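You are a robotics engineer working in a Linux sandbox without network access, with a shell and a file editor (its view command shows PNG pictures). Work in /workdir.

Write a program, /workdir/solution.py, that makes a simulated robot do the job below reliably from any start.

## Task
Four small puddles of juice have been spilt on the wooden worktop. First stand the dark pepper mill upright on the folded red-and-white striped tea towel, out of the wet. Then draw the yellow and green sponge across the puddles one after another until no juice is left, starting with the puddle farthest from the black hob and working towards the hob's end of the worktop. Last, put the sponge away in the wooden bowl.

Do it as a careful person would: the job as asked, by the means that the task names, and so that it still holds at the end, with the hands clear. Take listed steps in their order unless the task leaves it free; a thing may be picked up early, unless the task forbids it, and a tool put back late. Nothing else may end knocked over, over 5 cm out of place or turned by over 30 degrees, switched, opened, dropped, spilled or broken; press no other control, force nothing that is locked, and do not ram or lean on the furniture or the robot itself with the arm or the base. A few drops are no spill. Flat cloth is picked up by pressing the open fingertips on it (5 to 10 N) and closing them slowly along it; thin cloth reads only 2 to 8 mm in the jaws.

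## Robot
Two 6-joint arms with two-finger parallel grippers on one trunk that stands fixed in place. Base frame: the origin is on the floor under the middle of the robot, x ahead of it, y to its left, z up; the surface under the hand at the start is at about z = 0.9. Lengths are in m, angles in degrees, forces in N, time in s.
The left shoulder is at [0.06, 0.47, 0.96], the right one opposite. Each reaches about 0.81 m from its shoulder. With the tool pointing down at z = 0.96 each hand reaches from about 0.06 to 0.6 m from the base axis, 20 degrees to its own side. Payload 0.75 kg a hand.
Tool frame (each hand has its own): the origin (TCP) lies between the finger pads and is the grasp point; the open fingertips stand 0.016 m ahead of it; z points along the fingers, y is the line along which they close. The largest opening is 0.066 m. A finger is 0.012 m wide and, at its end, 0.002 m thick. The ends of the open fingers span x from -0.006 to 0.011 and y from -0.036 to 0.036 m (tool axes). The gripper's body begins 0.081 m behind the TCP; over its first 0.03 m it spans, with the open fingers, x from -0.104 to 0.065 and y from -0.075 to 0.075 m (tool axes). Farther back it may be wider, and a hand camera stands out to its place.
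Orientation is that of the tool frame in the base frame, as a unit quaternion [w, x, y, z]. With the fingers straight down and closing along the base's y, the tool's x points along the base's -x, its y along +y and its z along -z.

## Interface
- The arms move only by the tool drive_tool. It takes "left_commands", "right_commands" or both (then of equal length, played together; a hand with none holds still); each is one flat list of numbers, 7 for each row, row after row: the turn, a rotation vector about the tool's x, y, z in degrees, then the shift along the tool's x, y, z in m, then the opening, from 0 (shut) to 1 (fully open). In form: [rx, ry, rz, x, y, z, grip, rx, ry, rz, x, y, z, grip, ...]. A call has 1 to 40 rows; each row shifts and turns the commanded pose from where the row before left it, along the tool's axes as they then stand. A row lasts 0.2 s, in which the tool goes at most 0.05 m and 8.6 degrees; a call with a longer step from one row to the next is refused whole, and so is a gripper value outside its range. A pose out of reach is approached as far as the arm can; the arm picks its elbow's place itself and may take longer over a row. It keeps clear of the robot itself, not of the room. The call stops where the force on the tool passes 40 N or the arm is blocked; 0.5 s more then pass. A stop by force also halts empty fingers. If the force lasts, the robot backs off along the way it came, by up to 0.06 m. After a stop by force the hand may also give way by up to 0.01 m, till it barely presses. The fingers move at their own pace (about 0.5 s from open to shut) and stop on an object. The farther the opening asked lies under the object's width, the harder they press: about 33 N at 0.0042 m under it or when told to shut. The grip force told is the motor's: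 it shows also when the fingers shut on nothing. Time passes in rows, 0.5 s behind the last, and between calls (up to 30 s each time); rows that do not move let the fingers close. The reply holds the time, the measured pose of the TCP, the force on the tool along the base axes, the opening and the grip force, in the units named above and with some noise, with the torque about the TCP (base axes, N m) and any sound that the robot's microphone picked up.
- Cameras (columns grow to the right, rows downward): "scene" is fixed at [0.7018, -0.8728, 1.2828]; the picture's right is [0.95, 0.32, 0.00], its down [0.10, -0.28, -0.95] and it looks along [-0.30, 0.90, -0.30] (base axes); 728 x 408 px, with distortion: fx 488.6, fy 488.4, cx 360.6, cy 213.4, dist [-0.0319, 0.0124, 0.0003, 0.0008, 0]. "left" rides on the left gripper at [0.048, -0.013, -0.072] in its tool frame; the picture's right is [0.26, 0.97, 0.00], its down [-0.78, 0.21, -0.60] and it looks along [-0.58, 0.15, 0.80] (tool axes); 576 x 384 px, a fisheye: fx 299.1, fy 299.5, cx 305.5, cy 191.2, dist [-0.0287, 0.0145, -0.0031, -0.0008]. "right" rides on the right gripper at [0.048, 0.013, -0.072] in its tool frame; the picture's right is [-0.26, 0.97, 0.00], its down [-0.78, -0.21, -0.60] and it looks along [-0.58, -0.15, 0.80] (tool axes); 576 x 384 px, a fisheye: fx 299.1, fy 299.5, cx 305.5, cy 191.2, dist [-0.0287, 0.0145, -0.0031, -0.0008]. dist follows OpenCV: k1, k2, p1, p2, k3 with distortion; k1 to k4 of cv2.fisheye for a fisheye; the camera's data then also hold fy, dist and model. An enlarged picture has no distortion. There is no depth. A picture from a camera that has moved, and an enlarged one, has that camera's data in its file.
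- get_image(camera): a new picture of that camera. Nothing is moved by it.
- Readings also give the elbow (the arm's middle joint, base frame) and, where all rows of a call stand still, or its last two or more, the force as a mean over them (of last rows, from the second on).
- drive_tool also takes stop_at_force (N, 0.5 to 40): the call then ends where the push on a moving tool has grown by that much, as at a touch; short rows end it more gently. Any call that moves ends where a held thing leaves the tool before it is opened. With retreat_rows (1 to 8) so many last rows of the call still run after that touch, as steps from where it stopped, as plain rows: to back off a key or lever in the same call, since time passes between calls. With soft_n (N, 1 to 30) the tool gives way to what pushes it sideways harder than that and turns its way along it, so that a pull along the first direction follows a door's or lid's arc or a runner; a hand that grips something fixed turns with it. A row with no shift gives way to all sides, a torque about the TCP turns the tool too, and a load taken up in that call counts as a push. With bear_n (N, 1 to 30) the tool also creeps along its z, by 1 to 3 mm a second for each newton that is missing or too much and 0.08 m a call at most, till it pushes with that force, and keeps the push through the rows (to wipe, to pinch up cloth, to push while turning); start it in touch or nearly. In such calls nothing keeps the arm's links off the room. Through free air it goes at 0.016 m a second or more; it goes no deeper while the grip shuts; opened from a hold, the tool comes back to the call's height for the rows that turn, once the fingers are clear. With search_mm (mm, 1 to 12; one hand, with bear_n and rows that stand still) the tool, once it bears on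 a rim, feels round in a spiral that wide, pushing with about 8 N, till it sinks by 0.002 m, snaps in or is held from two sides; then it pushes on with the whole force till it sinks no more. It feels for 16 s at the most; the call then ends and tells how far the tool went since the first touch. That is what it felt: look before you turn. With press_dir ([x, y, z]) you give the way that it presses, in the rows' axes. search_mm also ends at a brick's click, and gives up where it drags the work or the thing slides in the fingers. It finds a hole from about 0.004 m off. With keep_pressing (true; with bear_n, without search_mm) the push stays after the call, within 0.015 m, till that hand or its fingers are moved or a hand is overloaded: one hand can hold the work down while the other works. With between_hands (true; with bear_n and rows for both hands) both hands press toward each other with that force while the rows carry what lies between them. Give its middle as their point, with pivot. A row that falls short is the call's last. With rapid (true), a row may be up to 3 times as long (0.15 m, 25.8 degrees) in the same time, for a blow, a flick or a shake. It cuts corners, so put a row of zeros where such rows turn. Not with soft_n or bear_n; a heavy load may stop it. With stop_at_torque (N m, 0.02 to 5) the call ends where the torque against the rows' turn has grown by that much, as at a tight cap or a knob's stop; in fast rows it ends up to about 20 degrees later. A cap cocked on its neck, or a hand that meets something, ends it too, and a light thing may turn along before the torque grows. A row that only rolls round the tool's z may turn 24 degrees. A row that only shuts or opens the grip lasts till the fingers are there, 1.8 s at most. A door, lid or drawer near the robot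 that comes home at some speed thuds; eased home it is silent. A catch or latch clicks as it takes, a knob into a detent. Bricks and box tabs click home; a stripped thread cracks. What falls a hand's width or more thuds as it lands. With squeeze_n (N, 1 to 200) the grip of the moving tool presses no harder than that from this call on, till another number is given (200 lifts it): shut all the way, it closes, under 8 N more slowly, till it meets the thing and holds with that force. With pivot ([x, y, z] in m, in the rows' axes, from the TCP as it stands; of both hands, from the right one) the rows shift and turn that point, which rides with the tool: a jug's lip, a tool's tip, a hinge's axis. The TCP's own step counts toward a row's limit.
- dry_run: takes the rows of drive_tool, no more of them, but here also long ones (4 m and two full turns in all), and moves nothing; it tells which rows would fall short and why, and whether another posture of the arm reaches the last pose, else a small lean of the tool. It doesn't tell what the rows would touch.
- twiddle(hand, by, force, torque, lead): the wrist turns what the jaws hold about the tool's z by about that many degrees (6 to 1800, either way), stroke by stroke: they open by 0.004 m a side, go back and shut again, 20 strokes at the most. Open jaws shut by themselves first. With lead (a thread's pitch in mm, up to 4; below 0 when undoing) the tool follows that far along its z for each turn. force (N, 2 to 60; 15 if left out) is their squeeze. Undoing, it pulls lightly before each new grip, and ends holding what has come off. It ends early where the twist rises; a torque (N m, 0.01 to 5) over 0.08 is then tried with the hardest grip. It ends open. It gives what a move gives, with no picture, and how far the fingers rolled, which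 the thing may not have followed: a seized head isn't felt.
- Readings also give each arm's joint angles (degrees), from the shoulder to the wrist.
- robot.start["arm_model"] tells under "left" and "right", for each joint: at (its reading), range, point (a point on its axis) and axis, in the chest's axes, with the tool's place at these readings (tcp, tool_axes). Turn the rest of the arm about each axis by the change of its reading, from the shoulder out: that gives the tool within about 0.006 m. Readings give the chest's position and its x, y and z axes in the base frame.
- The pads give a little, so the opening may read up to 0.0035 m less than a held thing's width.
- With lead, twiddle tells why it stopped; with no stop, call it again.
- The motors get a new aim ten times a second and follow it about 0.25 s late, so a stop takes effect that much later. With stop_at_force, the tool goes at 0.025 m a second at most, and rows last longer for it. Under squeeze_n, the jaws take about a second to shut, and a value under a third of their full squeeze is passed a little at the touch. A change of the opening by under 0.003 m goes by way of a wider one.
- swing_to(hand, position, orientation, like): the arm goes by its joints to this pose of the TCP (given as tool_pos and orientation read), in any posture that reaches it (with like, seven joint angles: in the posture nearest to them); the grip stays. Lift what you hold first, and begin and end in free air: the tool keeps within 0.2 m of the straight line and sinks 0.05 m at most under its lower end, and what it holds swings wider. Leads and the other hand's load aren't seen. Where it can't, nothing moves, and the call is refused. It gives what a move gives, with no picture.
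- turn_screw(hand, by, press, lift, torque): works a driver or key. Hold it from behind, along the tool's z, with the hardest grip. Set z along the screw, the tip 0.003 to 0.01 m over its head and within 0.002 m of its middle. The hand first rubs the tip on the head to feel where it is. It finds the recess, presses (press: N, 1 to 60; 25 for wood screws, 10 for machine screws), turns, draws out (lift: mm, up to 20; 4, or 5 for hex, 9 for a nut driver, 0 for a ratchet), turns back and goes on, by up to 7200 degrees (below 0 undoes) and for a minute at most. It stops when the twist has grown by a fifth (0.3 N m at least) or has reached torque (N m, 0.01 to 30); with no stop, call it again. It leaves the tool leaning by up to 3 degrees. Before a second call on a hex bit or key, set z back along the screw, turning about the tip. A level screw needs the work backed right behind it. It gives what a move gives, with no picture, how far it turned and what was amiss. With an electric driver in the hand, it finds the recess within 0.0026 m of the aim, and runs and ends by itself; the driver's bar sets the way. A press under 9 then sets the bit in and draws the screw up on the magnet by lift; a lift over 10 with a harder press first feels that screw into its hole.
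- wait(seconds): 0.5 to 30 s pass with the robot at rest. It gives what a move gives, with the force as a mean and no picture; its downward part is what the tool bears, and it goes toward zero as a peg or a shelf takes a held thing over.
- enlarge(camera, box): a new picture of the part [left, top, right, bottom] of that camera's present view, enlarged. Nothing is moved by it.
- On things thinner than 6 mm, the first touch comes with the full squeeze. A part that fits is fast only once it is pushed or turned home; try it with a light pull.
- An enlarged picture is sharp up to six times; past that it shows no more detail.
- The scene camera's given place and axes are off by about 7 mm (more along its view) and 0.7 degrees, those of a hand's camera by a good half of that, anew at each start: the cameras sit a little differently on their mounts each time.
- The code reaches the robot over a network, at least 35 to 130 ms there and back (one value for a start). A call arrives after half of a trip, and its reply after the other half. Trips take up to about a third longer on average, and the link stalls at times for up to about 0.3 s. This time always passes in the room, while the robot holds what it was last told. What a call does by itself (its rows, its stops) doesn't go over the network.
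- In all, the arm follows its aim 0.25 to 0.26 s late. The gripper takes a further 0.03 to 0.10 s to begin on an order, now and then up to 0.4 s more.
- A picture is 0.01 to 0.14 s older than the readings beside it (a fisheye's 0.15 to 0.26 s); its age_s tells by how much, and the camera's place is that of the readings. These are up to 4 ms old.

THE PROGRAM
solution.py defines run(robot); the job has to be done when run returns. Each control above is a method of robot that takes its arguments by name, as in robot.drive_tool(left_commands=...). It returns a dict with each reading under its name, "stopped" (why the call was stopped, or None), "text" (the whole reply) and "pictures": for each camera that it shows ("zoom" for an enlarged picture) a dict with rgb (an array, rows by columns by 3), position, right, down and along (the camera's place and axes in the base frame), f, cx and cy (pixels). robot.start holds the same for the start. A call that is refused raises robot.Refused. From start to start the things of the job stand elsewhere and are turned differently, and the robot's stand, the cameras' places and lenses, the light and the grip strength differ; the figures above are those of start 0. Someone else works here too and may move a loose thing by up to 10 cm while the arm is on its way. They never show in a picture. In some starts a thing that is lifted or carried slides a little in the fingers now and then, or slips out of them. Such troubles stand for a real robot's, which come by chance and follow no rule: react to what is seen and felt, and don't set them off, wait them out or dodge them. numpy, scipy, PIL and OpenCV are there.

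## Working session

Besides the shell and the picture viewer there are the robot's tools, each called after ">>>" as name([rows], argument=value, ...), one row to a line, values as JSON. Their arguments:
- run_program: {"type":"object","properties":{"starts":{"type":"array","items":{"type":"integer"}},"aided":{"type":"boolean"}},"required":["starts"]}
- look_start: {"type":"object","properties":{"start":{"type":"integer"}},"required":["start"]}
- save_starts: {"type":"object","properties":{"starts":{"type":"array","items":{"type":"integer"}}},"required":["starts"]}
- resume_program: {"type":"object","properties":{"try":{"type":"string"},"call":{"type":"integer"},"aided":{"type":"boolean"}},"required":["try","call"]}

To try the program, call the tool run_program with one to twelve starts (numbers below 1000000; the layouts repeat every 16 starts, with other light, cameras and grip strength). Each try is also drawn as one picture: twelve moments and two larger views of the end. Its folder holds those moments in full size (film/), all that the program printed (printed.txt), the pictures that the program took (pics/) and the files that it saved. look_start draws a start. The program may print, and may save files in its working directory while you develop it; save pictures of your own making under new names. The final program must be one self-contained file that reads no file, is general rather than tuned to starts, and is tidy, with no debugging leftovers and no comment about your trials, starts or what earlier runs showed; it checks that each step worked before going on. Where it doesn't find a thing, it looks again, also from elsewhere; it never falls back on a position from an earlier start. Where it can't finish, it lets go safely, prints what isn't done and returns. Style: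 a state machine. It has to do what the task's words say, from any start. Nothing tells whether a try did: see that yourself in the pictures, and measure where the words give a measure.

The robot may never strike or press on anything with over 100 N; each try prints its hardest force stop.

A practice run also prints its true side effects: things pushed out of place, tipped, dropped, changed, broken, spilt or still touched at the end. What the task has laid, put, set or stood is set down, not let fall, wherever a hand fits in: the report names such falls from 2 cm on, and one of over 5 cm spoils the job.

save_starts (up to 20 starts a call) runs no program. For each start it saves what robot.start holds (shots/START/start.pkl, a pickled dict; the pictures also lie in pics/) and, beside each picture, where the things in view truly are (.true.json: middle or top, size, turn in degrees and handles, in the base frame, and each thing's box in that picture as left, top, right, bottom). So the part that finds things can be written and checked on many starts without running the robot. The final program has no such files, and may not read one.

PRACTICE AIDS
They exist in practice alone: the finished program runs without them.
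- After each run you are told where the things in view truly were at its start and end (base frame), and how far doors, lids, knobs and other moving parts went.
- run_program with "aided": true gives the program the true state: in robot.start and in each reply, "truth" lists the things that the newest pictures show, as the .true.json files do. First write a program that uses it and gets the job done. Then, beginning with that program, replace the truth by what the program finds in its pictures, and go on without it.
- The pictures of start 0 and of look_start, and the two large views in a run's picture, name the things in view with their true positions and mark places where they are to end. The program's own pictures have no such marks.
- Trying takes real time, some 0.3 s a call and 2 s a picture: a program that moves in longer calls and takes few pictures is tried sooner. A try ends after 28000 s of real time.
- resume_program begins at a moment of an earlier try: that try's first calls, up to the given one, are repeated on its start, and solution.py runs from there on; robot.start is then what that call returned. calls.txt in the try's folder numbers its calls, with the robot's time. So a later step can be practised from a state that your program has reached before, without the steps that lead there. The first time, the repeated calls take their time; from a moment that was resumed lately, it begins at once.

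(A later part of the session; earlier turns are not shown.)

```bash
cd /workdir && ls . src && cat w/build.sh && cat src/00_head.py src/10_geometry.py src/20_view.py
```

```text
.:
__pycache__
pics
runs
shots
solution.py
src
start0
w

src:
00_head.py
10_geometry.py
20_view.py
30_worktop.py
40_arm.py
50_find.py
55_plan.py
60_job.py
#!/bin/bash
# build.sh JOBFILE : development build;  build.sh final : the clean program
cd /workdir
if [ "$1" = final ]; then cat src/[0-9]*.py | grep -v '^ *dbg(' > solution.py
elif [ -z "$1" ]; then cat src/[0-9]*.py w/dev_tail.py > solution.py
else cat src/[0-5]*.py "$1" w/dev_tail.py > solution.py; fi
python3 -m py_compile solution.py
"""Stand the pepper mill on the tea towel, wipe up the juice and put the sponge in the bowl."""
from collections import Counter
from contextlib import suppress
from functools import cached_property
from itertools import combinations, product
from typing import Callable, NamedTuple

import cv2
import numpy as np
from scipy.ndimage import binary_fill_holes
from scipy.optimize import least_squares
from scipy.spatial import KDTree
from scipy.spatial.transform import Rotation

UP = np.array([0.0, 0.0, 1.0])
TOP = 0.9                                       # height of the worktop
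WORK_CENTRE, WORK_REACH = (0.5, 0.0), (0.35, 0.66)  # the part of it that the arms can get at

ROW_TIME, OPENING = 0.2, 0.066

# ---------------------------------------------------------------- geometry

def unit(v):
    return v / np.linalg.norm(v, axis=-1, keepdims=True)


def level(angle):
    """The level unit vector with that heading (degrees)."""
    return np.array([np.cos(np.radians(angle)), np.sin(np.radians(angle)), 0.0])


def heading_of(v):
    return float(np.degrees(np.arctan2(v[1], v[0])))


def wrapped(angle, period=360.0):
    return (angle + period / 2) % period - period / 2


def span(a, b):
    """The level distance between two points."""
    return float(np.hypot(a[0] - b[0], a[1] - b[1]))


def at_height(point, z):
    return np.array([point[0], point[1], z], float)


def turn(vector):
    return Rotation.from_rotvec(vector).as_matrix()


def turn_of(matrix):
    return Rotation.from_matrix(matrix).as_rotvec()


class Pose(NamedTuple):
    p: np.ndarray
    R: np.ndarray

    @staticmethod
    def aimed(point, heading, tilt):
        """A tool pose: jaws level, fingers leaning by tilt from straight down toward heading."""
        axes = Rotation.from_euler("ZY", [heading, 180 - tilt], degrees=True).as_matrix()
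        return Pose(np.array(point, float), axes)

    @property
    def heading(self):
        return heading_of(np.cross(self.R[:, 1], UP))

    @property
    def tilt(self):
        return float(np.degrees(np.arctan2(self.R[:, 2] @ level(self.heading), -self.R[2, 2])))

    def drawn_back(self, back, up):
        return self.shifted(up * UP - back * level(self.heading))

    def __matmul__(self, other):
        return Pose(self.p + self.R @ other.p, self.R @ other.R)

    def inverse(self):
        return Pose(-self.R.T @ self.p, self.R.T)

    def place(self, points):
        return np.asarray(points, float) @ self.R.T + self.p

    def local(self, points):
        return (points - self.p) @ self.R

    def shifted(self, shift):
        return Pose(self.p + shift, self.R)

    def toward(self, other, share):
        return Pose(self.p + share * (other.p - self.p),
                    self.R @ turn(share * turn_of(self.R.T @ other.R)))

    def apart(self, other):
        """Distance (m) and angle (degrees) to another pose."""
        angle = np.degrees(np.linalg.norm(turn_of(self.R.T @ other.R)))
        return float(np.linalg.norm(other.p - self.p)), float(angle)


class Chain:
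    """An arm with a turning base, shoulder, elbow and a three-joint wrist."""

    def __init__(self, model, chest):
        points = np.array(model["point"], float)
        self.shoulder = points[1] + chest
        self.upper = np.linalg.norm(points[3] - points[1])
        self.fore = np.linalg.norm(points[5] - points[3])
        self.hand = np.linalg.norm(model["tcp"] - points[5])

    def wrist(self, pose):
        return pose.p - self.hand * pose.R[:, 2]

    def stretch(self, pose):
        return float(np.linalg.norm(self.wrist(pose) - self.shoulder))

    def drawn_in(self, pose, stretch):
        """The pose, moved toward the shoulder if it stretches the arm farther than this."""
        return pose.shifted(max(self.stretch(pose) - stretch, 0) * unit(self.shoulder - self.wrist(pose)))

    def posture(self, pose):
        """Angles (rad), axes and pivots of the six joints that give this tool pose."""
        wrist = self.wrist(pose)
        line = wrist - self.shoulder
        a, b = self.upper, self.fore
        c = np.clip(np.linalg.norm(line), 0.02, a + b - 1e-6)
        yaw = np.arctan2(line[1], line[0])
        out = level(np.degrees(yaw))
        across = np.cross(UP, out)
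        rise = np.arctan2(line[2], line @ out) + np.arccos((a * a + c * c - b * b) / (2 * a * c))
        elbow = self.shoulder + a * (np.cos(rise) * out + np.sin(rise) * UP)
        forearm, fingers = unit(wrist - elbow), pose.R[:, 2]
        hinge = unit(np.cross(forearm, fingers))

        def about(axis, u, v):
            return np.arctan2(np.cross(u, v) @ axis, u @ v)

        angles = np.array([yaw, np.pi / 2 - rise, np.arccos((c * c - a * a - b * b) / (2 * a * b)),
                           about(forearm, across, hinge), about(hinge, forearm, fingers),
                           about(fingers, hinge, pose.R[:, 1])])
        axes = np.array([UP, across, across, forearm, hinge, fingers])
        return angles, axes, np.array([self.shoulder, self.shoulder, elbow, wrist, wrist, wrist])

    def bent(self, pose, change, posture=None):
        """The tool pose after the joints have turned by change (rad)."""
        _, axes, pivots = posture or self.posture(pose)
        p, R = pose
        for step, pivot in zip(turn(axes * change[:, None])[::-1], pivots[::-1]):
            p, R = pivot + step @ (p - pivot), step @ R
        return Pose(p, R)


# ---------------------------------------------------------------- pictures

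class View:
    """A picture with its lens and the camera's pose, as given and as corrected."""

    def __init__(self, picture):
        self.rgb = np.ascontiguousarray(picture["rgb"])
        u, _, v = np.linalg.svd(np.array([picture[k] for k in ("right", "down", "along")], float).T)
        self.given = self.pose = Pose(np.array(picture["position"], float), u @ v)
        self.focal = np.array([picture["f"], picture.get("fy", picture["f"])])
        self.centre = np.array([picture["cx"], picture["cy"]])
        self.fisheye = picture.get("model") == "fisheye"
        self.dist = np.array(picture.get("dist", [0.0] * 5), float)
        self.blind = np.zeros(self.rgb.shape[:2], bool)
        smooth = cv2.GaussianBlur(self.rgb.astype(np.float32), (0, 0), 0.8) + 1.0
        self.red, self.green, self.blue = cv2.split(smooth)

    def lens(self, points):
        """Pixels of points given in the camera's frame; far outside for those it cannot see."""
        x, y, z = np.moveaxis(points, -1, 0)
        k = self.dist
        if self.fisheye:
            radius = np.hypot(x, y) + 1e-9
            angle = np.arctan2(radius, z)
            t = angle * angle
            scale = angle * (1 + t * (k[0] + t * (k[1] + t * (k[2] + t * k[3])))) / radius
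            x, y, seen = x * scale, y * scale, angle < 1.3
        else:
            depth = np.maximum(z, 1e-3)
            x, y = x / depth, y / depth
            seen = (z > 1e-3) & (x * x + y * y < 2)
            t = np.minimum(x * x + y * y, 2)
            scale = 1 + t * (k[0] + t * (k[1] + t * k[4]))
            x, y = (x * scale + 2 * k[2] * x * y + k[3] * (t + 2 * x * x),
                    y * scale + 2 * k[3] * x * y + k[2] * (t + 2 * y * y))
        return np.where(seen[..., None], np.stack([x, y], -1) * self.focal + self.centre, -1e3)

    def pixels(self, points):
        return self.lens(self.pose.local(points))

    def sample(self, image, points, outside=0.0):
        """Values of an image of this picture's size at the pixels of points (rows x columns x 3)."""
        where = self.pixels(points).astype(np.float32)
        parts = [cv2.remap(image.astype(np.float32), where[i:i + 30000], None, cv2.INTER_LINEAR,
                           borderMode=cv2.BORDER_CONSTANT, borderValue=outside)
                 for i in range(0, len(where), 30000)]
        return np.concatenate(parts)

    def sees(self, points):
        return self.sample(~self.blind, points) > 0.99

    def hide(self, points, radii):
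        """Disregard what lies behind these balls."""
        mask = self.blind.astype(np.uint8)
        sizes = radii / np.linalg.norm(points - self.pose.p, axis=1) * self.focal[0]
        for (u, v), size in zip(self.pixels(points).tolist(), sizes):
            cv2.circle(mask, (round(u), round(v)), int(min(size, 400)), 1, -1)
        self.blind = mask > 0

    def cover(self, corners):
        """Disregard what lies behind this convex body."""
        pixels = self.pixels(corners)
        pixels = pixels[pixels[:, 0] > -1e3].astype(np.int32)
        if len(pixels) > 2:
            self.blind = cv2.fillConvexPoly(self.blind.astype(np.uint8), cv2.convexHull(pixels), 1) > 0

    def box(self, point, radius):
        """The part of the picture that shows this much around a point."""
        rows, columns = self.blind.shape
        half = radius / np.linalg.norm(point - self.pose.p) * self.focal[0] * np.array([1, rows / columns])
        half = np.minimum(half, [columns / 2, rows / 2])
        middle = np.clip(self.pixels(point), half, [columns, rows] - half)
        return np.r_[middle - half, middle + half].astype(int).tolist()

    def wood(self):
        r, g, b = self.red, self.green, self.blue
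        return (r > 110) & (g > 0.5 * r) & ((g < 0.97 * r) | (r > 250)) & (b < g - 4) & (b > 0.25 * r) & ~self.blind

    @cached_property
    def tones(self):
        """Log of red, green and blue over those of the wood, which takes out light and colour cast."""
        wood = self.wood()
        if wood.sum() < 500:
            wood = ~self.blind
        paleness = 1 + max(np.median(self.blue[wood]) - 148, 0) / 60    # over-exposure washes the colours out
        return [paleness * np.log(channel / np.median(channel[wood])) for channel in (self.red, self.green, self.blue)]


def blur(image, sigma):
    return cv2.GaussianBlur(image.astype(np.float32), (0, 0), sigma)


def disc(radius):
    return cv2.getStructuringElement(cv2.MORPH_ELLIPSE, (2 * radius + 1, 2 * radius + 1))


def grown(mask, radius):
    return cv2.dilate(mask.astype(np.uint8), disc(radius)) > 0


def shrunk(mask, radius):
    return cv2.erode(mask.astype(np.uint8), disc(radius)) > 0


def blobs(mask, least):
    """The connected parts of a mask with at least so many pixels, the largest first."""
    count, labels, stats, _ = cv2.connectedComponentsWithStats(mask.astype(np.uint8))
    order = sorted(range(1, count), key=lambda i: -stats[i, cv2.CC_STAT_AREA])
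    return [labels == i for i in order if stats[i, cv2.CC_STAT_AREA] >= least]


def plane(centre, reach, step, z):
    """A square grid of points on a level plane."""
    half_x, half_y = np.broadcast_to(reach, 2)
    x, y = np.meshgrid(centre[0] + np.arange(-half_x, half_x + step / 2, step),
                       centre[1] + np.arange(-half_y, half_y + step / 2, step), indexing="ij")
    return np.stack([x, y, np.full_like(x, z)], -1)
```

```bash
cd /workdir && cat src/30_worktop.py src/40_arm.py
```

```text
# ---------------------------------------------------------------- the worktop's grain as a map

class Worktop:
    """A top-down mosaic of the wood grain. A picture that is laid on it gives its camera's true pose."""

    STEP = 0.0015
    PATCH = 16

    def __init__(self):
        self.points = plane(WORK_CENTRE, WORK_REACH, self.STEP, TOP)
        self.total = np.zeros(self.points.shape[:2], np.float32)
        self.count = np.zeros_like(self.total)

    def grain(self, view):
        """The picture's grain as seen from above, evened out in contrast, and where it holds."""
        distance = np.linalg.norm(self.points - view.pose.p, axis=-1)
        sharp = distance ** 2 / max(view.pose.p[2] - TOP, 1e-3) / view.focal[0] < 0.006
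        layers = np.dstack([np.log(view.green + view.blue), shrunk(view.wood(), 3)])
        shade, wood = cv2.split(view.sample(layers, self.points))
        valid = ((wood > 0.99) & sharp).astype(np.float32)

        def mean(image, sigma):
            return blur(image * valid, sigma) / (blur(valid, sigma) + 1e-6)

        detail = (mean(shade, 0.8) - mean(shade, 5)) * valid
        return np.tanh(detail / (1.5 * np.sqrt(mean(detail ** 2, 8)) + 0.0045)), valid

    def matches(self, first, second, search):
        """Places of patches of the first grain, their places in the second, and each match's weight."""
        (a, valid_a), (b, valid_b) = first, second
        half, side = self.PATCH, 2 * self.PATCH + 1
        shared = cv2.blur(valid_a * valid_b, (side, side))
        energy = cv2.boxFilter(b * b, -1, (side, side), normalize=False)
        edge, found = half + search, []
        for i, j in np.argwhere(shared[edge:-edge:half, edge:-edge:half] > 0.7) * half + edge:
            patch = a[i - half:i + half + 1, j - half:j + half + 1]
            own = (patch * patch).sum() + 1e-6
            score = cv2.matchTemplate(b[i - edge:i + edge + 1, j - edge:j + edge + 1], patch, cv2.TM_CCORR)
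            near = energy[i - search:i + search + 1, j - search:j + search + 1]
            score /= np.sqrt(own * np.maximum(0.3 * own, near))
            u, v = np.unravel_index(score.argmax(), score.shape)
            if score[u, v] < 0.55 or min(u, v) == 0 or max(u, v) == 2 * search:
                continue
            q = score[u - 1:u + 2, v - 1:v + 2]
            skew = (q[0, 2] + q[2, 0] - q[0, 0] - q[2, 2]) / 4
            curve = np.array([[2 * q[1, 1] - q[0, 1] - q[2, 1], skew], [skew, 2 * q[1, 1] - q[1, 0] - q[1, 2]]])
            if np.linalg.eigvalsh(curve)[0] < 0.003:
                continue
            fine = np.linalg.solve(curve, [(q[2, 1] - q[0, 1]) / 2, (q[1, 2] - q[1, 0]) / 2])
            if np.abs(fine).max() < 1.5:
                shift = np.append(fine + [u - search, v - search], 0) * self.STEP
                weight = np.linalg.cholesky(curve / (1.05 - q[1, 1])).T / self.STEP
                found.append((self.points[i, j], self.points[i, j] + shift, weight))
        return found

    @staticmethod
    def adjust(poses, priors, pairs, slack):
        """Move the cameras till matched rays meet on the worktop. Returns the poses and each one's support.

        priors holds (pose, spread in m, spread in rad) for each camera, and pairs holds
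        (camera, other camera, ray, other ray, weight) with the rays in the cameras' frames.
        """
        count = len(poses)
        if not pairs:
            return poses, np.zeros(count, int)
        one, two, ray_one, ray_two, weight = (np.array(column) for column in zip(*pairs))
        p, R = np.array([pose.p for pose in poses]), np.array([pose.R for pose in poses])
        prior_p, prior_R = (np.array([prior[0][k] for prior in priors]) for k in (0, 1))
        firmness = np.repeat([prior[1:] for prior in priors], 3).astype(float) ** -2
        slots = np.hstack([one[:, None] * 6 + np.arange(6), two[:, None] * 6 + np.arange(6)])

        def landing(index, rays):
            ray = np.einsum("nij,nj->ni", R[index], rays)
            ray *= ((TOP - p[index, 2]) / ray[:, 2])[:, None]
            slide = np.eye(3)[:2] - (ray[:, :2] / ray[:, 2:])[:, :, None] * UP
            swing = np.cross(np.eye(3), ray[:, None]).transpose(0, 2, 1)
            return (p[index] + ray)[:, :2], np.concatenate([slide, slide @ swing], 2)

        for widening in np.maximum(1, np.linspace(4, -1.5, 15)):
            (a, slope_a), (b, slope_b) = landing(one, ray_one), landing(two, ray_two)
            miss = np.einsum("nij,nj->ni", weight, a - b)
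            size = np.linalg.norm(miss, axis=1)
            trust = (1 + (size / (slack * widening)) ** 2) ** -2 / slack ** 2
            slope = weight @ np.concatenate([slope_a, -slope_b], 2)
            normal = np.diag(firmness)
            pull = firmness * np.hstack([p - prior_p, turn_of(R @ prior_R.transpose(0, 2, 1))]).ravel()
            np.add.at(normal, (slots[:, :, None], slots[:, None]), np.einsum("n,nki,nkj->nij", trust, slope, slope))
            np.add.at(pull, slots, np.einsum("n,nki,nk->ni", trust, slope, miss))
            step = -np.linalg.solve(normal, pull).reshape(count, 6)
            p, R = p + step[:, :3], turn(step[:, 3:]) @ R
        good = size < 0.6
        support = np.bincount(np.r_[one[good], two[good]], minlength=count)
        return [Pose(*pose) for pose in zip(p, R)], support

    def join(self, views):
        """Make the poses of overlapping views agree with one another. Returns each view's support."""
        priors = [(view.given, 0.008, 0.06 if view.fisheye else 0.012) for view in views]
        for search, slack in ((30, 3.0), (14, 1.2), (5, 0.5)):
            grains = [self.grain(view) for view in views]
            pairs = [(i, j, views[i].pose.local(a), views[j].pose.local(b), weight)
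                     for i, j in combinations(range(len(views)), 2)
                     for a, b, weight in self.matches(grains[i], grains[j], search)]
            poses, support = self.adjust([view.pose for view in views], priors, pairs, slack)
            for view, pose in zip(views, poses):
                view.pose = pose
        return support

    def add(self, view):
        grain, valid = self.grain(view)
        self.total += grain
        self.count += valid

    def locate(self, view):
        """Correct a view's roughly known pose against the mosaic. Returns whether that worked."""
        mosaic = self.total / np.maximum(self.count, 1), (self.count > 0).astype(np.float32)
        above, guess = Pose(UP * (TOP + 1), np.eye(3)), view.pose
        priors = [(guess, 0.003, 0.012), (above, 1e-7, 1e-7)]
        for search, slack in ((10, 1.0), (4, 0.4)):
            pairs = [(0, 1, view.pose.local(a), above.local(b), weight)
                     for a, b, weight in self.matches(self.grain(view), mosaic, search)]
            (view.pose, _), support = self.adjust([view.pose, above], priors, pairs, slack)
        found = support[0] >= max(12, 0.6 * len(pairs))
        if not found:
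            view.pose = guess
        return found


# ---------------------------------------------------------------- arms

class Setback(Exception):
    """A step did not work out."""


def wires(*lines):
    """Points along these lines in the tool's frame and along their mirror images in the other finger."""
    points = np.concatenate([np.linspace(a, b, 5) for line in lines for a, b in zip(line, line[1:])])
    return np.concatenate([points, points * [1, -1, 1]])


class Arm:
    """One arm, driven in true poses: its reading errors are calibrated and its friction is led."""

    TIPS = np.array([[0.0095, -0.0328, 0.016], [0.0095, 0.0328, 0.016]])  # corners the camera sees
    HAND = wires([(0.011, 0.036, 0.016), (0.02, 0.06, -0.04), (0.025, 0.072, -0.081), (0.025, 0, -0.081)],
                 [(-0.006, 0.036, 0.016), (-0.025, 0.05, -0.06), (-0.025, 0.072, -0.081), (-0.025, 0, -0.081)],
                 [(0.025, 0.072, -0.081), (0.025, 0.072, -0.111), (0.03, 0.03, -0.12), (0.03, 0.03, -0.2)],
                 [(0.03, 0.01, -0.1), (0.065, 0.02, -0.095), (0.065, 0.02, -0.075)],
                 [(-0.025, 0.025, -0.11), (-0.13, 0.025, -0.09)])
    LINK_RADIUS = 0.03
    LONGEST = 0.596     # from shoulder to wrist
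    ERROR_SPREAD = np.array([0.02, 0.006, 0.006, 0.06, 0.02, 0.015] + [0.005] * 3 + [0.007] * 3)

    def __init__(self, robot, name):
        self.robot, self.name = robot, name
        self.side = 1 if name == "left" else -1
        self.chain = Chain(robot.start["arm_model"][name], np.array(robot.start["chest position"]))
        self.note(robot.start)
        self.given_mount = self.reading.inverse() @ View(robot.start["pictures"][name]).given
        self.errors = np.zeros(12)      # joint offsets, then shift and turn of the camera on its mount
        self.drift = np.zeros(3)        # what the last picture showed beyond them
        self.samples = []               # (pose read, its posture, the camera's true pose)
        self.tip_rays = self.fingers = None
        self.grip, self.load = 1.0, 0.0
        self.held = self.hold = None    # the shape in the fingers, and its pose in the tool's frame
        self.anchor()

    def note(self, reply):
        w, x, y, z = reply[self.name + "_orientation"]
        self.reading = Pose(np.array(reply[self.name + "_tool_pos"]), Rotation.from_quat([x, y, z, w]).as_matrix())
        self.gap = reply[self.name + "_finger_gap"]
        self.squeeze = reply[self.name + "_grasp_force"]
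        self.joints = reply[self.name + "_joint angles"]

    def anchor(self):
        """Make the commanded pose a known one, since the rows of drive_tool only add to it."""
        for _ in range(4):
            self.aim, posture = self.reading, self.chain.posture(self.reading)
            self.lag = self.trailing(posture, self.aim, 0)
            self.command = self.chain.bent(self.aim, -self.lag, posture)
            x, y, z, w = Rotation.from_matrix(self.command.R).as_quat().tolist()
            try:
                reply = self.robot.swing_to(hand=self.name, position=self.command.p.tolist(),
                                            orientation=[w, x, y, z], like=self.joints)
            except self.robot.Refused:
                dbg("anchor refused")
                return
            self.note(reply)
            if not reply["stopped"]:
                return

    # -- calibration

    def mount(self, errors):
        return Pose(self.given_mount.p + errors[6:9], turn(errors[9:]) @ self.given_mount.R)

    def true(self, reading):
        return self.chain.bent(reading, self.errors[:6]).shifted(self.drift)

    def as_read(self, pose):
        return self.chain.bent(pose.shifted(-self.drift), -self.errors[:6])

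    @property
    def pose(self):
        return self.true(self.reading)

    def learn_fingers(self, views):
        """Find the open fingers, which stay dark in all pictures, and the corners of their tips."""
        light = blur(np.max([view.rgb.max(2) for view in views], 0), 0.6)
        self.fingers = grown(light < 0.55 * np.percentile(light, 90), 3)
        fine, rays = cv2.resize(light, None, fx=4, fy=4), []
        for tip in self.TIPS:
            u, v = views[0].lens(self.given_mount.local(tip)).astype(int)
            window = fine[4 * (v - 40):4 * (v + 45), 4 * (u - 45):4 * (u + 45)]
            rows, columns = np.nonzero(blobs(window < np.percentile(window, [4, 90]).mean(), 1)[0])
            best = np.argmax(-0.6 * np.sign(tip[1]) * columns - rows)
            rays.append([u - 45.375 + columns[best] / 4, v - 40.375 + rows[best] / 4])
        self.tip_rays = views[0].lens, np.array(rays)

    def add_sample(self, view):
        reading = view.given @ self.given_mount.inverse()
        self.samples.append((reading, self.chain.posture(reading), view))

    def misfit(self, errors, placed=lambda pose: pose):
        """How badly these errors explain the cameras' true poses and the fingertips' pixels."""
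        mount = self.mount(errors)
        lens, tips = self.tip_rays
        parts = [errors / self.ERROR_SPREAD, (lens(mount.local(self.TIPS)) - tips).ravel() / 1.2]
        for reading, posture, view in self.samples:
            model, seen = self.chain.bent(reading, errors[:6], posture) @ mount, placed(view.pose)
            parts += [(seen.p - model.p) / 0.001, turn_of(seen.R @ model.R.T) / 0.003]
        return np.concatenate(parts)

    def snap(self):
        """A picture from this hand, posed by the calibration."""
        view = View(self.robot.get_image(camera=self.name)["pictures"][self.name])
        view.pose = self.true(view.given @ self.given_mount.inverse()) @ self.mount(self.errors)
        if self.fingers is not None:
            view.blind = self.fingers
        return view

    def look(self, worktop):
        """A picture from this hand, posed by the wood grain where it can be; that renews the calibration."""
        view = self.snap()
        if worktop.locate(view):
            self.add_sample(view)
            self.errors = least_squares(self.misfit, self.errors, loss="soft_l1", max_nfev=4).x
            model = self.chain.bent(self.samples[-1][0], self.errors[:6])
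            self.drift = (view.pose @ self.mount(self.errors).inverse()).p - model.p
        return view

    # -- room to move

    def body(self, pose):
        """Balls that outline the arm and what it holds: their middles and radii."""
        shoulder, _, elbow, wrist = self.chain.posture(pose)[2][:4]
        links = np.concatenate([np.linspace(shoulder, elbow, 10), np.linspace(elbow, wrist, 10)])
        points = [links, pose.place(self.HAND)]
        if self.held:
            points.append((pose @ self.hold).place(stack((*self.held.size[:3], 0.0))))
        points = np.concatenate(points)
        return points, self.LINK_RADIUS * (np.arange(len(points)) < len(links))

    def strain(self, pose):
        """0 in an easy posture, 1 at the edge of the reach or of a joint, or near a straight wrist."""
        stretch = self.chain.stretch(pose)
        roll, bend, twist = np.degrees(np.abs(self.chain.posture(pose)[0][3:]))
        return max(0.0, (stretch - 0.53) / 0.058, (0.25 - stretch) / 0.07,
                   (30 - bend) / 17, (bend - 105) / 15, (roll - 95) / 45, (twist - 120) / 40)

    def risk(self, pose, things):
        """The strain, or if that is worse the nearness to things: 1 at a finger's width."""
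        points, radii = self.body(pose)
        room = min((thing.clearance(points) - radii).min() for thing in things) if things else 1.0
        return max(self.strain(pose), (0.022 - room) / 0.012)

    def eased(self, pose):
        """The pose, steepened and drawn in as far as an easy posture asks for."""
        inward = -level(heading_of(self.chain.wrist(pose) - self.chain.shoulder))
        options = [Pose.aimed(pose.p + back * inward, pose.heading, max(pose.tilt - steeper, 0))
                   for back, steeper in sorted(product(np.arange(0, 0.25, 0.015), range(0, 40, 6)),
                                               key=lambda change: change[0] + 0.003 * change[1])]
        return next((option for option in options if self.strain(option) < 0.75), pose)

    def route(self, goal, things):
        """The lowest way to a pose that keeps clear of things and of awkward postures."""
        start = self.true(self.aim)
        allowed = max(1.0, self.risk(start, things), self.risk(goal, things))

        def raised(pose, z):
            return self.eased(Pose.aimed(at_height(pose.p, max(z, pose.p[2])), pose.heading, min(pose.tilt, 35)))

        def excess(way):
            return sum(max(0.0, self.risk(a.toward(b, share), things) - allowed - 0.05)
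                       for a, b in zip([start] + way, way) for share in np.linspace(0, 1, 14))

        ways = [[goal]] + [[raised(start, z), raised(goal, z), goal] for z in (0.97, 1.01, 1.06, 1.11, 1.17)]
        return min(ways, key=excess)

    # -- motion

    def trailing(self, posture, pose, direction, share=1.0):
        """How far the joints rest from their commands (rad) after turning in these directions."""
        _, axes, pivots = posture
        out = np.cross(axes[1], UP)
        elbow, wrist, tool = (np.array([pivots[2], pivots[3], pose.p]) - pivots[0]) @ out
        weight = 0.5 * elbow + 0.5 * wrist + (0.3 + 2.0 * self.load) * tool
        sag = np.array([0, 0.35 + 2.0 * weight, 0.54 + self.load, 0, self.load, 0])
        friction = np.array([0.2, 0.35 + 1.8 * weight, 0.6, 0.4, 0.35, 0.35])
        return np.radians(sag - direction * friction * share)

    def send(self, commands, **options):
        """Drive through commanded poses. Returns whether nothing stopped the arm."""
        rows, last = [], self.command
        for command in commands:
            distance, angle = last.apart(command)
            count = int(max(distance / 0.048, angle / 8.2)) + 1
            for part in [last.toward(command, (i + 1) / count) for i in range(count)]:
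                step = last.inverse() @ part
                rows.append([*np.degrees(turn_of(step.R)).tolist(), *step.p.tolist(), float(self.grip)])
                last = part
        self.command = last
        for first in range(0, len(rows), 40):
            flat = [number for row in rows[first:first + 40] for number in row]
            reply = self.robot.drive_tool(**{self.name + "_commands": flat}, **options)
            self.note(reply)
            if reply["stopped"] or "out of reach" in reply["text"]:
                self.anchor()
                return False
        return True

    def follow(self, path, pause=0, **options):
        """Drive through true poses, one a row, leading each joint by what it will trail."""
        angles, commands = self.chain.posture(self.aim)[0], []
        for pose in path:
            self.aim = self.chain.drawn_in(self.as_read(pose), self.LONGEST)
            posture = self.chain.posture(self.aim)
            step, angles = posture[0] - angles, posture[0]
            moving = np.clip(np.abs(step) / np.radians(0.12), 0, 1)
            self.lag += moving * (self.trailing(posture, self.aim, np.sign(step)) - self.lag)
            commands.append(self.chain.bent(self.aim, -self.lag, posture))
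        return self.send(commands + commands[-1:] * pause, **options)

    def line(self, poses, speed):
        """Poses, one a row, on straight lines through these, easing into and out of each."""
        path, last = [], self.true(self.aim)
        for pose in poses:
            distance, angle = last.apart(pose)
            count = int(max(distance, angle * 0.004) / (speed * ROW_TIME)) + 2
            shares = np.arange(1, count + 1) / count
            path += [last.toward(pose, s - 0.09 * np.sin(2 * np.pi * s)) for s in shares]
            last = pose
        return path

    def move(self, *poses, speed=0.12, pause=0):
        """Go through these poses. Friction alone can stop a stretched arm, so it is tried once more, slowly."""
        for pose in poses:
            for pace in (speed, speed / 2):
                arrived = self.follow(self.line([pose], pace), pause * (pose is poses[-1]))
                if self.held and not self.gripping:
                    raise Setback(f"the {self.held.name} slipped out of the fingers")
                if arrived:
                    break
            else:
                raise Setback(f"the {self.name} arm was stopped")

    def set_down(self, pose, deepest=0.024):
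        """Sink in small steps from just above this pose till what is held stands. Returns whether it does."""
        offsets = []
        for depth in np.arange(-0.018, deepest, 0.003):
            self.move(pose.shifted(-depth * UP), speed=0.04)
            offsets.append(self.pose.p[2] - pose.p[2] + depth)
            dbg("down", depth, offsets[-1])
            if offsets[-1] > min(offsets) + 0.0045:
                return True
        return False

    def settle(self, pose, within=(0.003, 0.001, 0.003), rounds=6):
        """In free air, correct the hand till it is this near the pose (along, across, up)."""
        frame = np.array([level(pose.heading), pose.R[:, 1], UP])
        for _ in range(rounds):
            if np.all(np.abs(frame @ (self.pose.p - pose.p)) <= within):
                return True
            self.aim = self.as_read(pose)
            posture, now = self.chain.posture(self.aim), self.chain.posture(self.reading)[0]
            short, self.lag = posture[0] - now, now - self.chain.posture(self.command)[0]
            edge = self.trailing(posture, self.aim, np.sign(short), 0.8)
            stuck = (np.abs(short) > np.radians(0.05)) & (short * (self.lag - edge) > 0)
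            self.lag[stuck] = edge[stuck]
            self.send([self.chain.bent(self.aim, -self.lag, posture)] * 2)
        return bool(np.all(np.abs(frame @ (self.pose.p - pose.p)) <= within))

    def set_grip(self, opening, **options):
        self.grip = opening / OPENING
        for _ in range(4):
            if self.send([self.command], **options):
                break

    @property
    def gripping(self):
        return self.squeeze > 2.0 and self.gap > 0.01

    def take(self, thing, squeeze, load):
        """Close on a thing with this force. Returns whether it is held."""
        self.set_grip(0.0, squeeze_n=squeeze)
        self.send([self.command] * 3)
        dbg("took", self.gap, self.squeeze)
        if self.gripping:
            askew = 0.0 if thing.shape.round else wrapped(thing.yaw - self.pose.heading, 180)
            thing = thing._replace(yaw=self.pose.heading + askew)
            self.held, self.hold, self.load = thing.shape, self.pose.inverse() @ thing.pose, load
        return self.gripping

    def carried(self):
        """Where the held thing is."""
        foot = self.pose @ self.hold
        return Sighting(self.held, foot.p, heading_of(foot.R[:, 0]))

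    def holding(self, foot):
        """The tool's pose that gives the held thing this one."""
        return foot @ self.hold.inverse()

    def let_go(self):
        self.held, self.load = None, 0.0
        if self.grip < 1:
            self.set_grip(OPENING)


def calibrate(arms, worktop, views, others):
    """Fit both arms' errors to overlapping pictures, and lay those down as the worktop's map."""
    for arm in arms:
        arm.learn_fingers(views[arm])
        for view in views[arm]:
            view.blind = arm.fingers
    everything = [view for arm in arms for view in views[arm]] + others
    joined = [view for view, support in zip(everything, worktop.join(everything)) if support >= 30]
    for arm in arms:
        arm.samples = []
        for view in views[arm]:
            if view in joined:
                arm.add_sample(view)
    if min(len(arm.samples) for arm in arms) < 3:
        return False

    def placing(x):
        """The joined pictures may still lie shifted, turned and scaled on the worktop as a whole."""
        middle, R = at_height(WORK_CENTRE, TOP), turn(x[2] * UP)
        return lambda pose: Pose(middle + [x[0], x[1], 0] + (1 + x[3]) * R @ (pose.p - middle), R @ pose.R)

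    def misfit(x):
        return np.concatenate([arm.misfit(errors, placing(x)) for arm, errors in zip(arms, x[4:].reshape(-1, 12))])

    fit = least_squares(misfit, np.zeros(4 + 12 * len(arms)), loss="soft_l1", x_scale=0.01).x
    for arm, errors in zip(arms, fit[4:].reshape(-1, 12)):
        arm.errors = errors
    for view in joined:
        view.pose = placing(fit)(view.pose)
        worktop.add(view)
    return True
```

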